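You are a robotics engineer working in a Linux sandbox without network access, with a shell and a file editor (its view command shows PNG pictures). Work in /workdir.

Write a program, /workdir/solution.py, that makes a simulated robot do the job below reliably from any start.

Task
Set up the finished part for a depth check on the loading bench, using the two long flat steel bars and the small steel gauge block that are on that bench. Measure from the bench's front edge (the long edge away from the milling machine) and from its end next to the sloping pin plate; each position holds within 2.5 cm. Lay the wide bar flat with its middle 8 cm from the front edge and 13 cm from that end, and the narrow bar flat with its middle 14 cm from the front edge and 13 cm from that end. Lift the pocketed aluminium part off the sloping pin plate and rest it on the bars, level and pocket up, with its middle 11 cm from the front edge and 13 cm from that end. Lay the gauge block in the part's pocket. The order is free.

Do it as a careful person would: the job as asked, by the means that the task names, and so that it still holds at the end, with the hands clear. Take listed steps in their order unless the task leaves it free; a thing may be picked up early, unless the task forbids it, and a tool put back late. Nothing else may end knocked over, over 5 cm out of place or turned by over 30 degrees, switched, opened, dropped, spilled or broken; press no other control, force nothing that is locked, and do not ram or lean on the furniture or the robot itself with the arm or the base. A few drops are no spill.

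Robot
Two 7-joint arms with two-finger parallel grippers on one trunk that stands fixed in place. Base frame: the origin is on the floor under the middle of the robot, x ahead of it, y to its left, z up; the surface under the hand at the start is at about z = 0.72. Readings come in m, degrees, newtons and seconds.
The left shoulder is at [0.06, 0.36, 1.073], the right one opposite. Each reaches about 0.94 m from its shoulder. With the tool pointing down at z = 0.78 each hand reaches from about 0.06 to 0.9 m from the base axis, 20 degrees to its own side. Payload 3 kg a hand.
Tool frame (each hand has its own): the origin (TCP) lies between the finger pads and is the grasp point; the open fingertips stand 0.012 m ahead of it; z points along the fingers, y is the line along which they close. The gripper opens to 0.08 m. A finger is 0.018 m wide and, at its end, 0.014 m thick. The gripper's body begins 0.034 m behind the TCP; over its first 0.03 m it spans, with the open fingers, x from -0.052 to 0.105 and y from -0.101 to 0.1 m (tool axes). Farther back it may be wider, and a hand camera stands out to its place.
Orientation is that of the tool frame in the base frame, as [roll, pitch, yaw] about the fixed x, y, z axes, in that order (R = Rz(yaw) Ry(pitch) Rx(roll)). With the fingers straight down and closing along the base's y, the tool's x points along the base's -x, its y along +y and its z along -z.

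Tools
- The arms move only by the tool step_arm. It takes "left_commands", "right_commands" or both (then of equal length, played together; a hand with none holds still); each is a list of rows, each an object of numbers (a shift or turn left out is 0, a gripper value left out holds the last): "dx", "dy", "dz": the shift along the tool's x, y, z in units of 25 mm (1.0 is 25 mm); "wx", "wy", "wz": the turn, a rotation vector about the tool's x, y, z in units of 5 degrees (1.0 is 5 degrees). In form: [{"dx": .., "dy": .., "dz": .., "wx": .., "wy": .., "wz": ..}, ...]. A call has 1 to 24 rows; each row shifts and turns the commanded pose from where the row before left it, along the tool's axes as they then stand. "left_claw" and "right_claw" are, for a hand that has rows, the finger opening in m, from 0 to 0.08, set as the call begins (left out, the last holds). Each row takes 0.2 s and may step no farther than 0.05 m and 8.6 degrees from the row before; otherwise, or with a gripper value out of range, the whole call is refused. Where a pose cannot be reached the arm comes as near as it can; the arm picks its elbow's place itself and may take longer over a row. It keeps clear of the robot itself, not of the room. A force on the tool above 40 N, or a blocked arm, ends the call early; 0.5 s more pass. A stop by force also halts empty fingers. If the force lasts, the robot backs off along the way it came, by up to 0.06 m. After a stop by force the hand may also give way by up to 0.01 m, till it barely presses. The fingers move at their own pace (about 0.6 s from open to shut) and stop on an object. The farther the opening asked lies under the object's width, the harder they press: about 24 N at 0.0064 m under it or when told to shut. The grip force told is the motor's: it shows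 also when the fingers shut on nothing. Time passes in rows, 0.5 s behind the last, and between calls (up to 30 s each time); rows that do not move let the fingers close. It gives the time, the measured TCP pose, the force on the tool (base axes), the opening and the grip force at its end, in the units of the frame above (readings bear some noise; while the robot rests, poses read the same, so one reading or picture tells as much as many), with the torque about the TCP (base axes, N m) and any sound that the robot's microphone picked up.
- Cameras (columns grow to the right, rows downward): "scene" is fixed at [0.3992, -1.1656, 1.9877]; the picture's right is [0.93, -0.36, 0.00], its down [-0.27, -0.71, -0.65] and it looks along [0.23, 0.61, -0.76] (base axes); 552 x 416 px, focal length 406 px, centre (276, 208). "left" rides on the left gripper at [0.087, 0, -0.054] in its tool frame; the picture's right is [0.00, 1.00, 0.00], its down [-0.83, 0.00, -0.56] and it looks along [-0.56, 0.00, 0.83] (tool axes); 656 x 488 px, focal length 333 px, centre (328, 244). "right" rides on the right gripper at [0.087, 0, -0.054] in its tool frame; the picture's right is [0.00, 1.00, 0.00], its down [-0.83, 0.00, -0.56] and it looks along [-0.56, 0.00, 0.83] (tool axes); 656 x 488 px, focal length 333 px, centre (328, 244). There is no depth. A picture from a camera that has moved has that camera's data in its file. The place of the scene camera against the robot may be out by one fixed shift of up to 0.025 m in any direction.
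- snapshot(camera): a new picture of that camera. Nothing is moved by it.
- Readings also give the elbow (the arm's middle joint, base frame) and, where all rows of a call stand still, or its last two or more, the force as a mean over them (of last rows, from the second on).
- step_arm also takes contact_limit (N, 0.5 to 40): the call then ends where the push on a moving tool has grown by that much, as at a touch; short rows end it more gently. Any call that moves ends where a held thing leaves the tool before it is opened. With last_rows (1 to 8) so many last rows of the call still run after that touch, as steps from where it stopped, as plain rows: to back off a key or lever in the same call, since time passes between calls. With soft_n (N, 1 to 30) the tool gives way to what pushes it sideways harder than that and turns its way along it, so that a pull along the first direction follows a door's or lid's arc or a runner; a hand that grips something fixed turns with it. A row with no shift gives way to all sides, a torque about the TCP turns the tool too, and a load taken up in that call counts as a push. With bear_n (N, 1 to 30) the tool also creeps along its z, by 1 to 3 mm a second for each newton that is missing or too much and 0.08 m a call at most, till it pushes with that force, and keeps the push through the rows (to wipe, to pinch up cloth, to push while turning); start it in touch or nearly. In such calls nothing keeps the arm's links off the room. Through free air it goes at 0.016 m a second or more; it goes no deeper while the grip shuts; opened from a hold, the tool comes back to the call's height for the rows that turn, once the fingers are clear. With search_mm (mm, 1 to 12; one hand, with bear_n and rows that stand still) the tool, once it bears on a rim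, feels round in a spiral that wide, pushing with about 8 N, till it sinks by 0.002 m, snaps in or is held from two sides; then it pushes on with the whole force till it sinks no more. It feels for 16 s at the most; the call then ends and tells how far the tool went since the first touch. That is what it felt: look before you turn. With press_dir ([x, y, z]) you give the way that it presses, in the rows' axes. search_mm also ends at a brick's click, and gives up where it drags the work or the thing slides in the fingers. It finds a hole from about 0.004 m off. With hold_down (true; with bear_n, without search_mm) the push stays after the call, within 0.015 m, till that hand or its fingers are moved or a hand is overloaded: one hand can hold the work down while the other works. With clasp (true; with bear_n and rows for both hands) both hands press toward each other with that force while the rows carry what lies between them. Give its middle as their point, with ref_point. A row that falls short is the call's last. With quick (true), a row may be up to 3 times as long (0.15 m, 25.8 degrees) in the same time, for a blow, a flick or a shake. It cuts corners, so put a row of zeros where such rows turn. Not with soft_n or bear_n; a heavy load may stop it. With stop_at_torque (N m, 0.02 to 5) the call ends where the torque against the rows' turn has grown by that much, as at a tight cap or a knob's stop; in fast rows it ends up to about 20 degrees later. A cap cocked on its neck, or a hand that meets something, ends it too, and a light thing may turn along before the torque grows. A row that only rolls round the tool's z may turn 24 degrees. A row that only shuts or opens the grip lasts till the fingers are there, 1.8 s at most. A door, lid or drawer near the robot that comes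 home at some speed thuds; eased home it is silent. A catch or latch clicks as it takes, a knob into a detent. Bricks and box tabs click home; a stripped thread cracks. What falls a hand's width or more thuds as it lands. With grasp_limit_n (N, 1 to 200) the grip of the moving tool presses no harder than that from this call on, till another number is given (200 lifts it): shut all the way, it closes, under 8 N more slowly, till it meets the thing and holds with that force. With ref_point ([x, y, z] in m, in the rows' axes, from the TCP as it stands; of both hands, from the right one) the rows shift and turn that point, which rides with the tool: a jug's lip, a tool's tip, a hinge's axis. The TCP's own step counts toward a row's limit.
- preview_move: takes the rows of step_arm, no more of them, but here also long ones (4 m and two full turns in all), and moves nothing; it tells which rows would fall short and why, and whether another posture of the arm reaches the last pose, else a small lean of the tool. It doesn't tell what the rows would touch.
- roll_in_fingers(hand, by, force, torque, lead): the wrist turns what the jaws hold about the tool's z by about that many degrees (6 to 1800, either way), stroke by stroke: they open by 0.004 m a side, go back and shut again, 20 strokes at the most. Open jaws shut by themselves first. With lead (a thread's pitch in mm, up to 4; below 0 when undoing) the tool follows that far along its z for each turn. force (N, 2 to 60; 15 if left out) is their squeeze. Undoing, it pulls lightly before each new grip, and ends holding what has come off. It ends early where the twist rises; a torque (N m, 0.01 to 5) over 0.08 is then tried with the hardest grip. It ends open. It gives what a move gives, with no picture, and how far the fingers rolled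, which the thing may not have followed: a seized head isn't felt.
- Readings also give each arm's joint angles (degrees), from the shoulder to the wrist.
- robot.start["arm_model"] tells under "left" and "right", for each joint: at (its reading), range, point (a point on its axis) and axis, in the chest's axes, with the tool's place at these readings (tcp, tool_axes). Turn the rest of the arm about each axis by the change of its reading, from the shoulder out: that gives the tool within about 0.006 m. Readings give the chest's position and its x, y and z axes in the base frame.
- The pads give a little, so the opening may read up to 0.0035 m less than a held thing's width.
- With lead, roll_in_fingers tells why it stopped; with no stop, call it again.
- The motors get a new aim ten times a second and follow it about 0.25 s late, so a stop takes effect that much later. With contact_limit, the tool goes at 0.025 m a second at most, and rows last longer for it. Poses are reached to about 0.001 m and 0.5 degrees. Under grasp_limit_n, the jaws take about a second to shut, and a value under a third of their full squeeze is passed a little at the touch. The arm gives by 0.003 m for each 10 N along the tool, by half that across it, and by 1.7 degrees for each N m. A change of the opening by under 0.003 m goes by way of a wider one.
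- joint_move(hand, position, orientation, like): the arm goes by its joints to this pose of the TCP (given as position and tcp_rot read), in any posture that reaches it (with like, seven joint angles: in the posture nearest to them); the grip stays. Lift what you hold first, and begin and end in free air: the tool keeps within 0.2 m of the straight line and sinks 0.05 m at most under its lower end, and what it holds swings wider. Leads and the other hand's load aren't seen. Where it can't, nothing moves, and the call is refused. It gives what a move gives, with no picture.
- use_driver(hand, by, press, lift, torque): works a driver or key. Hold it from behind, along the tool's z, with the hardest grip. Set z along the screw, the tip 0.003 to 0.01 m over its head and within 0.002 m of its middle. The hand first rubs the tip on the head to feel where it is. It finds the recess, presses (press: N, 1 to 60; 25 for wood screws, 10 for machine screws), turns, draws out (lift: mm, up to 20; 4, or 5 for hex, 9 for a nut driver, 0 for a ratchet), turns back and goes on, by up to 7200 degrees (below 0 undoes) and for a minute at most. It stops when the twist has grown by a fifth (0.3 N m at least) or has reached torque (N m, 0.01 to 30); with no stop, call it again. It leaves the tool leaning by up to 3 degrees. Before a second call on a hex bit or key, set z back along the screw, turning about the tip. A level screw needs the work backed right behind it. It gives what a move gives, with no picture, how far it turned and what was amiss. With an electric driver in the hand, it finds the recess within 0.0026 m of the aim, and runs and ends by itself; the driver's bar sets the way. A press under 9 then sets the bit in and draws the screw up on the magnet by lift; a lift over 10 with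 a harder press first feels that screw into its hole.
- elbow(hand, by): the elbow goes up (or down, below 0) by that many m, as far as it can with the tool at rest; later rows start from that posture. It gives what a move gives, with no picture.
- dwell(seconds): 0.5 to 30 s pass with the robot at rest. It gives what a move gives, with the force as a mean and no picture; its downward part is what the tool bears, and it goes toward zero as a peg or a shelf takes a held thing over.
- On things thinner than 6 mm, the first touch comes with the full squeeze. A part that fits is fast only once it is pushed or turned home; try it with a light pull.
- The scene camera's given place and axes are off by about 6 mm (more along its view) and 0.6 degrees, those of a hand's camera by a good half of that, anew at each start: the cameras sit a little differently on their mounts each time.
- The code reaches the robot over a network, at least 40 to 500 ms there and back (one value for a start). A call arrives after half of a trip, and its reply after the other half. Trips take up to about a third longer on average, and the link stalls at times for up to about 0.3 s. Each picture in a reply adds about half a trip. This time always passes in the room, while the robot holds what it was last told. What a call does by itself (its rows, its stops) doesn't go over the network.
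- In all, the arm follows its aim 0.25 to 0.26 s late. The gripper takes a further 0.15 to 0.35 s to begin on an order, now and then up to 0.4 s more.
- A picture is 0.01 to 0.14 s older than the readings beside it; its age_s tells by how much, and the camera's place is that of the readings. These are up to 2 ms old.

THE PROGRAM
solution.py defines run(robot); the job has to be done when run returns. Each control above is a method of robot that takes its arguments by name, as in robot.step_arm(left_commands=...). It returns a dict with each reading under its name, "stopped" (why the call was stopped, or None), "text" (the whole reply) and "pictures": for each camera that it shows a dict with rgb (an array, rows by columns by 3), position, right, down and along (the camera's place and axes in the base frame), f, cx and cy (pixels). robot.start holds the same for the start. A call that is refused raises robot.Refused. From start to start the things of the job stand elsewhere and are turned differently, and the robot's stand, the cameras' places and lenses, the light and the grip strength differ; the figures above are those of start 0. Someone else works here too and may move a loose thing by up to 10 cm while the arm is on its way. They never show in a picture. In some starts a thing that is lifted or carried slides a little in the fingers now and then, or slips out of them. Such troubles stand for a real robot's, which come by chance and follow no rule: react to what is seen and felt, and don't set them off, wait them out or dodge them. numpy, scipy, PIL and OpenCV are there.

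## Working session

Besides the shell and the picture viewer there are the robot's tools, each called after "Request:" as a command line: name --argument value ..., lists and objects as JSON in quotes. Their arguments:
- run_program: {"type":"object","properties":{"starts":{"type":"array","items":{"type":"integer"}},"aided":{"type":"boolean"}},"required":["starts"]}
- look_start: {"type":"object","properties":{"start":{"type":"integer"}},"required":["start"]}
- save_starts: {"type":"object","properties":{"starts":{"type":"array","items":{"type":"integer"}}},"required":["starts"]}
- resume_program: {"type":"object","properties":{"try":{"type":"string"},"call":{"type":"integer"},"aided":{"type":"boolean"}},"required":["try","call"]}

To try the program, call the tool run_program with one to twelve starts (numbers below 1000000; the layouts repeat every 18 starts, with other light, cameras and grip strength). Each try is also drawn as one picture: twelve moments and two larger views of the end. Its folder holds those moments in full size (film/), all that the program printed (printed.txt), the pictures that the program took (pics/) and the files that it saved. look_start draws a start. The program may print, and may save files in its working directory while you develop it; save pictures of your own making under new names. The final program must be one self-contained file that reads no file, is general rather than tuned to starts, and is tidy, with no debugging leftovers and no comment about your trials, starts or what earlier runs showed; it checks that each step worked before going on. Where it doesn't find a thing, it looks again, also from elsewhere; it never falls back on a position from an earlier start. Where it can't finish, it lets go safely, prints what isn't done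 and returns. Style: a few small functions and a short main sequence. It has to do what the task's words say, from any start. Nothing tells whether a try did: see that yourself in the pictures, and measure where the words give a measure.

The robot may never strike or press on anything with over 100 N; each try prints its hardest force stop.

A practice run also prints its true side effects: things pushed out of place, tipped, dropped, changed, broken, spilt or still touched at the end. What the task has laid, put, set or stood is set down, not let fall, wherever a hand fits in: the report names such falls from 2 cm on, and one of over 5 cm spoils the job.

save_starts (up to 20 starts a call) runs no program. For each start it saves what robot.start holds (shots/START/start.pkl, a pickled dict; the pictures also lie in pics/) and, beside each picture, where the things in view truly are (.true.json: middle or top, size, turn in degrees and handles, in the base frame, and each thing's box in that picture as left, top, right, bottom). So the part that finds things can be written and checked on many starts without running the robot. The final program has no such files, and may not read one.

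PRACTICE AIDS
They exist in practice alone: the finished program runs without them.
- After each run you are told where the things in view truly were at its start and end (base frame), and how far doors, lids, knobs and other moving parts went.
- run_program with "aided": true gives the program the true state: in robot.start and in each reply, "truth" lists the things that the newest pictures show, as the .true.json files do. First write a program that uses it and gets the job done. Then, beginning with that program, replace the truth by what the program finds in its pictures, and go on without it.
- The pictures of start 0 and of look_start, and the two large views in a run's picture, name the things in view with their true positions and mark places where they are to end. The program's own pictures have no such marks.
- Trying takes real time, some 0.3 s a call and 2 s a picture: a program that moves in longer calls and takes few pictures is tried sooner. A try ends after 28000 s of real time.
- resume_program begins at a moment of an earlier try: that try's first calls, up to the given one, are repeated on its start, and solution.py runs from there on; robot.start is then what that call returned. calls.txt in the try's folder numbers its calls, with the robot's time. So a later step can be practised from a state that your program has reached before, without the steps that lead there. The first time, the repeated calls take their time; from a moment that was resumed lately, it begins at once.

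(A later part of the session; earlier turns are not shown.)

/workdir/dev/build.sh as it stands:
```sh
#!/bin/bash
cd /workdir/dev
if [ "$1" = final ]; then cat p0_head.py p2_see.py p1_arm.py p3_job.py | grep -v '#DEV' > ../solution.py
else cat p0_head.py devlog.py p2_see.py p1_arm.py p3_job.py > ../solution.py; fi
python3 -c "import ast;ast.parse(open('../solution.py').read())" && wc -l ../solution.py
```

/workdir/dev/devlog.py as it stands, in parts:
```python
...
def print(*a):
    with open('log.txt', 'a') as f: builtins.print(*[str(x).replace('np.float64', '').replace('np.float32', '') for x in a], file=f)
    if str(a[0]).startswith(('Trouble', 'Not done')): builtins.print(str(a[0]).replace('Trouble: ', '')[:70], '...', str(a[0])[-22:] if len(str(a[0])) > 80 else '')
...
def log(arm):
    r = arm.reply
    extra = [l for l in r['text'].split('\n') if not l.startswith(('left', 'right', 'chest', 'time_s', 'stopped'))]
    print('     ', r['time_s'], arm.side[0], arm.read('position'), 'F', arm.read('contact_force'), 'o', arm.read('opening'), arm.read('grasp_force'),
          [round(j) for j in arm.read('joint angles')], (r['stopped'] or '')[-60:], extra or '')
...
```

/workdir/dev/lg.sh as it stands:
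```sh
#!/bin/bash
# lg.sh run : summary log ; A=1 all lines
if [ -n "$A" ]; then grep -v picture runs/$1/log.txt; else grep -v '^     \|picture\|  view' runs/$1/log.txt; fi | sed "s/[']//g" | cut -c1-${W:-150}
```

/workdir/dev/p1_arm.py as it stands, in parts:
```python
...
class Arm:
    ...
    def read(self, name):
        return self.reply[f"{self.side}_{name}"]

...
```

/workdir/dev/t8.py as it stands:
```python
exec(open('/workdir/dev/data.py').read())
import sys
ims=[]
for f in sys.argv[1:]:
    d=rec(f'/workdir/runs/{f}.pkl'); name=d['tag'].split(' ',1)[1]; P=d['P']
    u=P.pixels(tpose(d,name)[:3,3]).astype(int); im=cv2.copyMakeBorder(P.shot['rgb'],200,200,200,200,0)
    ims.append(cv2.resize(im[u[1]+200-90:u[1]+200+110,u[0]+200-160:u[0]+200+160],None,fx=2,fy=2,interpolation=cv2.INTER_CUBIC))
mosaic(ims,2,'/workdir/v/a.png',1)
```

```bash
cd /workdir/dev; ./build.sh; cat > chk.py <<'E'
# chk.py RUNPREFIX : short summary of each run's log
import sys,glob,re
for r in sorted(glob.glob(f'/workdir/runs/{sys.argv[1]}*')):
    L=open(r+'/log.txt').read().split('\n')
    t=[l for l in L if l.startswith('     ')][-1].split()[0]
    print(r[14:],t+'s',[l.strip()[6:] for l in L if l.startswith('  bench')],'arms',''.join(l.split()[2][0] for l in L if l.startswith('  grasp')),'unwinds',sum('unwind' in l for l in L),'previews',sum('preview' in l for l in L),'surveys',sum(l.startswith('  survey') for l in L))
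E
```

```text
874 ../solution.py
```

Request:
run_program --starts '[65,66,67,68,69,70,71,72,73,74,75,76]' --aided true

```text
start 65: the program ran to its end; ended at 269 s after 148 calls; force stops 0; side effects: none; picture: runs/018_start65/film.png
truly, at the start (base frame, m): steel parallel middle [0.645, -0.212, 0.725], turned -90.0 degrees; loading bench top top [0.86, -0.47, 0.72], turned -90.0 degrees; steel parallel middle [0.691, -0.29, 0.725], turned -90.0 degrees; milled part middle [0.366, 0.323, 0.946], turned -90.0 degrees; gauge block middle [0.912, -0.291, 0.724], turned -151.0 degrees
truly, at the end (base frame, m): steel parallel middle [0.588, 0.001, 0.725], turned -90.0 degrees; loading bench top top [0.86, -0.47, 0.72], turned -90.0 degrees; milled part middle [0.619, -0.002, 0.742], turned -90.0 degrees; gauge block middle [0.619, 0.002, 0.749], turned -180.0 degrees
truly, parts that move: digital scale tare button slides from 0 (shut) to 2 (open) mm: -0 at the start, -0 to -0 on the way, -0 at the end; gauge slider slides from 0 (shut) to 90 (open) mm: 1.5 at the start, 1.5 to 1.5 on the way, 1.5 at the end; first stand drawer slides from 0 (shut) to 340 (open) mm: 0 at the start, 0 to 0 on the way, 0 at the end; second stand drawer slides from 0 (shut) to 340 (open) mm: 0 at the start, 0 to 0 on the way, 0 at the end

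start 66: the program ran to its end; ended at 510 s after 287 calls; force stops 0; side effects: none; picture: runs/018_start66/film.png
truly, at the start (base frame, m): steel parallel middle [0.641, -0.252, 0.725], turned -90.0 degrees; loading bench top top [0.86, -0.42, 0.72], turned -90.0 degrees; steel parallel middle [0.553, -0.328, 0.725], turned -90.0 degrees; milled part middle [0.366, 0.373, 0.946], turned -90.0 degrees; gauge block middle [0.71, -0.23, 0.724], turned -20.0 degrees
truly, at the end (base frame, m): loading bench top top [0.86, -0.42, 0.72], turned -90.0 degrees; milled part middle [0.621, 0.057, 0.742], turned -91.0 degrees; gauge block middle [0.62, 0.061, 0.749], turned 90.0 degrees
truly, parts that move: digital scale tare button slides from 0 (shut) to 2 (open) mm: -0 at the start, -0 to -0 on the way, -0 at the end
the right arm stopped: stopped in row 13 (right hand): the held thing  ... s now the measured one
the left hand lost its load ... 
the right arm stopped: stopped in row 14 (right hand): the held thing  ... s now the measured one
something is in the fingers' way at the part ... 
the right arm stopped: stopped in row 10 (right hand): the held thing  ... s now the measured one

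start 67: the program ran to its end; ended at 368 s after 194 calls; force stops 0; side effects: none; picture: runs/018_start67/film.png
truly, at the start (base frame, m): steel parallel middle [0.603, -0.528, 0.725], turned -90.0 degrees; loading bench top top [0.81, -0.42, 0.72], turned -90.0 degrees; steel parallel middle [0.543, -0.121, 0.725], turned -90.0 degrees; milled part middle [0.316, 0.373, 0.946], turned -90.0 degrees; gauge block middle [0.873, -0.31, 0.724], turned 55.0 degrees
truly, at the end (base frame, m): steel parallel middle [0.541, 0.051, 0.725], turned -90.0 degrees; loading bench top top [0.81, -0.42, 0.72], turned -90.0 degrees; steel parallel middle [0.599, 0.049, 0.725], turned -90.0 degrees; milled part middle [0.57, 0.047, 0.742], turned -90.0 degrees; gauge block middle [0.575, 0.047, 0.749], turned 91.0 degrees
truly, parts that move: digital scale tare button slides from 0 (shut) to 2 (open) mm: -0 at the start, -0 to -0 on the way, -0 at the end; gauge slider slides from 0 (shut) to 90 (open) mm: 1.5 at the start, 1.5 to 1.5 on the way, 1.5 at the end
the narrow bar has moved ...

start 68: the program ran to its end; ended at 844 s after 526 calls; force stops 0; side effects: none; picture: runs/018_start68/film.png
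truly, at the start (base frame, m): steel parallel middle [0.858, -0.285, 0.725], turned -90.0 degrees; loading bench top top [0.96, -0.42, 0.72], turned -90.0 degrees; steel parallel middle [0.726, -0.247, 0.725], turned -90.0 degrees; milled part middle [0.466, 0.373, 0.946], turned -90.0 degrees; gauge block middle [0.726, -0.097, 0.724], turned 164.0 degrees
truly, at the end (base frame, m): steel parallel middle [0.684, 0.048, 0.725], turned -90.0 degrees; loading bench top top [0.96, -0.42, 0.72], turned -90.0 degrees; milled part middle [0.714, 0.046, 0.742], turned -90.0 degrees; gauge block middle [0.714, 0.048, 0.749], turned 90.0 degrees
truly, parts that move: digital scale tare button slides from 0 (shut) to 2 (open) mm: -0 at the start, -0 to -0 on the way, -0 at the end; gauge slider slides from 0 (shut) to 90 (open) mm: 1.5 at the start, 1.5 to 1.5 on the way, 1.5 at the end
the right hand lost its load ... 
the right hand lost its load ... 
the right hand lost its load ... 
the right arm stopped: stopped in row 9 (right hand): the held thing l ... s now the measured one
no hand reaches the gauge block and its goal ... 
no hand reaches the gauge block and its goal ... 
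no hand reaches the gauge block and its goal ... 
no hand reaches the gauge block and its goal ... 
no hand reaches the gauge block and its goal ... 
something is in the fingers' way at the gauge block ... 
something is in the fingers' way at the gauge block ...

start 69: the program ran to its end; ended at 615 s after 313 calls; force stops 0; side effects: none; picture: runs/018_start69/film.png
truly, at the start (base frame, m): steel parallel middle [0.576, -0.412, 0.725], turned -90.0 degrees; loading bench top top [0.86, -0.32, 0.72], turned -90.0 degrees; steel parallel middle [0.688, -0.368, 0.725], turned -90.0 degrees; milled part middle [0.366, 0.473, 0.946], turned -90.0 degrees; gauge block middle [0.858, -0.267, 0.724], turned 30.0 degrees
truly, at the end (base frame, m): steel parallel middle [0.592, 0.146, 0.725], turned -90.0 degrees; loading bench top top [0.86, -0.32, 0.72], turned -90.0 degrees; milled part middle [0.624, 0.143, 0.742], turned -90.0 degrees; gauge block middle [0.624, 0.14, 0.749], turned 89.0 degrees
truly, parts that move: digital scale tare button slides from 0 (shut) to 2 (open) mm: -0 at the start, -0 to -0 on the way, -0 at the end; gauge slider slides from 0 (shut) to 90 (open) mm: 1.5 at the start, 1.5 to 1.5 on the way, 1.5 at the end; first stand drawer slides from 0 (shut) to 340 (open) mm: 0 at the start, 0 to 0 on the way, 0 at the end; second stand drawer slides from 0 (shut) to 340 (open) mm: 0 at the start, 0 to 0 on the way, 0 at the end
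the right arm stopped: stopped in row 23 (right hand): the held thing  ... s now the measured one
the right arm stopped: stopped in row 11 (right hand): the held thing  ... s now the measured one
the right arm stopped: stopped in row 15 (right hand): the held thing  ... s now the measured one
the right arm stopped: stopped in row 19 (right hand): the held thing  ... s now the measured one

start 70: the program ran to its end; ended at 311 s after 186 calls; force stops 0; side effects: none; picture: runs/018_start70/film.png
truly, at the start (base frame, m): steel parallel middle [0.703, -0.18, 0.725], turned -90.0 degrees; loading bench top top [0.91, -0.37, 0.72], turned -90.0 degrees; steel parallel middle [0.653, -0.255, 0.725], turned -90.0 degrees; milled part middle [0.416, 0.423, 0.946], turned -90.0 degrees; gauge block middle [0.752, -0.402, 0.724], turned 90.0 degrees
truly, at the end (base frame, m): steel parallel middle [0.64, 0.098, 0.725], turned -91.0 degrees; loading bench top top [0.91, -0.37, 0.72], turned -90.0 degrees; milled part middle [0.672, 0.098, 0.742], turned -91.0 degrees; gauge block middle [0.672, 0.102, 0.749], turned 89.0 degrees
truly, parts that move: digital scale tare button slides from 0 (shut) to 2 (open) mm: -0 at the start, -0 to -0 on the way, -0 at the end; gauge slider slides from 0 (shut) to 90 (open) mm: 1.5 at the start, 1.5 to 1.5 on the way, 1.5 at the end
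the gauge block has moved ...

start 71: the program ran to its end; ended at 360 s after 171 calls; force stops 0; side effects: none; picture: runs/018_start71/film.png
truly, at the start (base frame, m): steel parallel middle [0.601, -0.073, 0.725], turned -90.0 degrees; loading bench top top [0.86, -0.42, 0.72], turned -90.0 degrees; steel parallel middle [0.715, -0.391, 0.725], turned -90.0 degrees; milled part middle [0.366, 0.373, 0.946], turned -90.0 degrees; gauge block middle [0.914, -0.258, 0.724], turned 71.0 degrees
truly, at the end (base frame, m): loading bench top top [0.86, -0.42, 0.72], turned -90.0 degrees; milled part middle [0.623, 0.046, 0.742], turned -90.0 degrees; gauge block middle [0.623, 0.041, 0.749], turned 91.0 degrees
truly, parts that move: digital scale tare button slides from 0 (shut) to 2 (open) mm: -0 at the start, -0 to -0 on the way, -0 at the end; gauge slider slides from 0 (shut) to 90 (open) mm: 1.5 at the start, 1.5 to 1.5 on the way, 1.5 at the end
the right hand lost its load ...

start 72: the program ran to its end; ended at 254 s after 147 calls; force stops 0; side effects: none; picture: runs/018_start72/film.png
truly, at the start (base frame, m): steel parallel middle [0.687, -0.234, 0.725], turned -90.0 degrees; loading bench top top [0.86, -0.42, 0.72], turned -90.0 degrees; steel parallel middle [0.632, -0.355, 0.725], turned -90.0 degrees; milled part middle [0.366, 0.373, 0.946], turned -90.0 degrees; gauge block middle [0.845, -0.178, 0.724], turned -164.0 degrees
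truly, at the end (base frame, m): loading bench top top [0.86, -0.42, 0.72], turned -90.0 degrees; milled part middle [0.63, 0.043, 0.742], turned -90.0 degrees; gauge block middle [0.633, 0.042, 0.749], turned 180.0 degrees
truly, parts that move: digital scale tare button slides from 0 (shut) to 2 (open) mm: -0 at the start, -0 to -0 on the way, -0 at the end; gauge slider slides from 0 (shut) to 90 (open) mm: 1.5 at the start, 1.5 to 1.5 on the way, 1.5 at the end; first stand drawer slides from 0 (shut) to 340 (open) mm: 0 at the start, 0 to 0 on the way, 0 at the end; second stand drawer slides from 0 (shut) to 340 (open) mm: 0 at the start, 0 to 0 on the way, 0 at the end

start 73: the program ran to its end; ended at 256 s after 144 calls; force stops 0; side effects: none; picture: runs/018_start73/film.png
truly, at the start (base frame, m): steel parallel middle [0.587, -0.291, 0.725], turned -90.0 degrees; loading bench top top [0.81, -0.47, 0.72], turned -90.0 degrees; steel parallel middle [0.718, -0.325, 0.725], turned -90.0 degrees; milled part middle [0.316, 0.323, 0.946], turned -90.0 degrees; gauge block middle [0.775, -0.129, 0.724], turned 7.0 degrees
truly, at the end (base frame, m): steel parallel middle [0.541, -0.003, 0.725], turned -90.0 degrees; loading bench top top [0.81, -0.47, 0.72], turned -90.0 degrees; steel parallel middle [0.602, -0.001, 0.725], turned -90.0 degrees; milled part middle [0.572, -0.003, 0.742], turned -90.0 degrees; gauge block middle [0.574, -0.007, 0.749], turned 0.0 degrees
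truly, parts that move: digital scale tare button slides from 0 (shut) to 2 (open) mm: -0 at the start, -0 to -0 on the way, -0 at the end; gauge slider slides from 0 (shut) to 90 (open) mm: 1.5 at the start, 1.5 to 1.5 on the way, 1.5 at the end

start 74: the program ran to its end; ended at 383 s after 215 calls; force stops 0; side effects: none; picture: runs/018_start74/film.png
truly, at the start (base frame, m): steel parallel middle [0.806, -0.069, 0.725], turned -90.0 degrees; loading bench top top [0.96, -0.42, 0.72], turned -90.0 degrees; steel parallel middle [0.792, -0.374, 0.725], turned -90.0 degrees; milled part middle [0.466, 0.373, 0.946], turned -90.0 degrees; gauge block middle [0.722, -0.382, 0.724], turned -96.0 degrees
truly, at the end (base frame, m): steel parallel middle [0.691, 0.049, 0.725], turned -90.0 degrees; loading bench top top [0.96, -0.42, 0.72], turned -90.0 degrees; milled part middle [0.722, 0.046, 0.742], turned -90.0 degrees; gauge block middle [0.722, 0.047, 0.749], turned -89.0 degrees
truly, parts that move: digital scale tare button slides from 0 (shut) to 2 (open) mm: -0 at the start, -0 to -0 on the way, -0 at the end; gauge slider slides from 0 (shut) to 90 (open) mm: 1.5 at the start, 1.5 to 1.5 on the way, 1.5 at the end; first stand drawer slides from 0 (shut) to 340 (open) mm: 0 at the start, 0 to 0 on the way, 0 at the end; second stand drawer slides from 0 (shut) to 340 (open) mm: 0 at the start, 0 to 0 on the way, 0 at the end
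the wide bar has moved ... 
the left hand lost its load ...

start 75: the program ran to its end; ended at 446 s after 228 calls; force stops 0; side effects: none; picture: runs/018_start75/film.png
truly, at the start (base frame, m): steel parallel middle [0.596, -0.609, 0.725], turned -135.0 degrees; loading bench top top [0.523, -0.693, 0.72], turned -135.0 degrees; steel parallel middle [0.4, -0.569, 0.725], turned -135.0 degrees; milled part middle [0.735, 0.218, 0.946], turned -135.0 degrees; gauge block middle [0.772, -0.631, 0.724], turned 48.0 degrees
truly, at the end (base frame, m): steel parallel middle [0.664, -0.172, 0.725], turned -135.0 degrees; loading bench top top [0.523, -0.693, 0.72], turned -135.0 degrees; steel parallel middle [0.706, -0.215, 0.725], turned -135.0 degrees; milled part middle [0.687, -0.192, 0.742], turned -135.0 degrees
truly, parts that move: gauge slider slides from 0 (shut) to 90 (open) mm: 1.5 at the start, 1.5 to 1.5 on the way, 1.5 at the end; digital scale tare button slides from 0 (shut) to 2 (open) mm: -0 at the start, -0 to -0 on the way, -0 at the end
the right arm stopped: stopped in row 10 (right hand): the held thing  ... s now the measured one
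the right arm stopped: stopped in row 24 (right hand): the held thing  ... s now the measured one

start 76: the program ran to its end; ended at 274 s after 148 calls; force stops 0; side effects: none; picture: runs/018_start76/film.png
truly, at the start (base frame, m): steel parallel middle [0.626, -0.315, 0.725], turned -90.0 degrees; loading bench top top [0.91, -0.47, 0.72], turned -90.0 degrees; steel parallel middle [0.717, -0.2, 0.725], turned -90.0 degrees; milled part middle [0.416, 0.323, 0.946], turned -90.0 degrees; gauge block middle [0.698, -0.371, 0.724], turned -172.0 degrees
truly, at the end (base frame, m): steel parallel middle [0.638, 0.0, 0.725], turned -90.0 degrees; loading bench top top [0.91, -0.47, 0.72], turned -90.0 degrees; milled part middle [0.667, 0.001, 0.742], turned -89.0 degrees; gauge block middle [0.665, 0.001, 0.749], turned -89.0 degrees
truly, parts that move: digital scale tare button slides from 0 (shut) to 2 (open) mm: -0 at the start, -0 to -0 on the way, -0 at the end; first stand drawer slides from 0 (shut) to 340 (open) mm: 0 at the start, 0 to 0 on the way, 0 at the end; second stand drawer slides from 0 (shut) to 340 (open) mm: 0 at the start, 0 to 0 on the way, 0 at the end
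```

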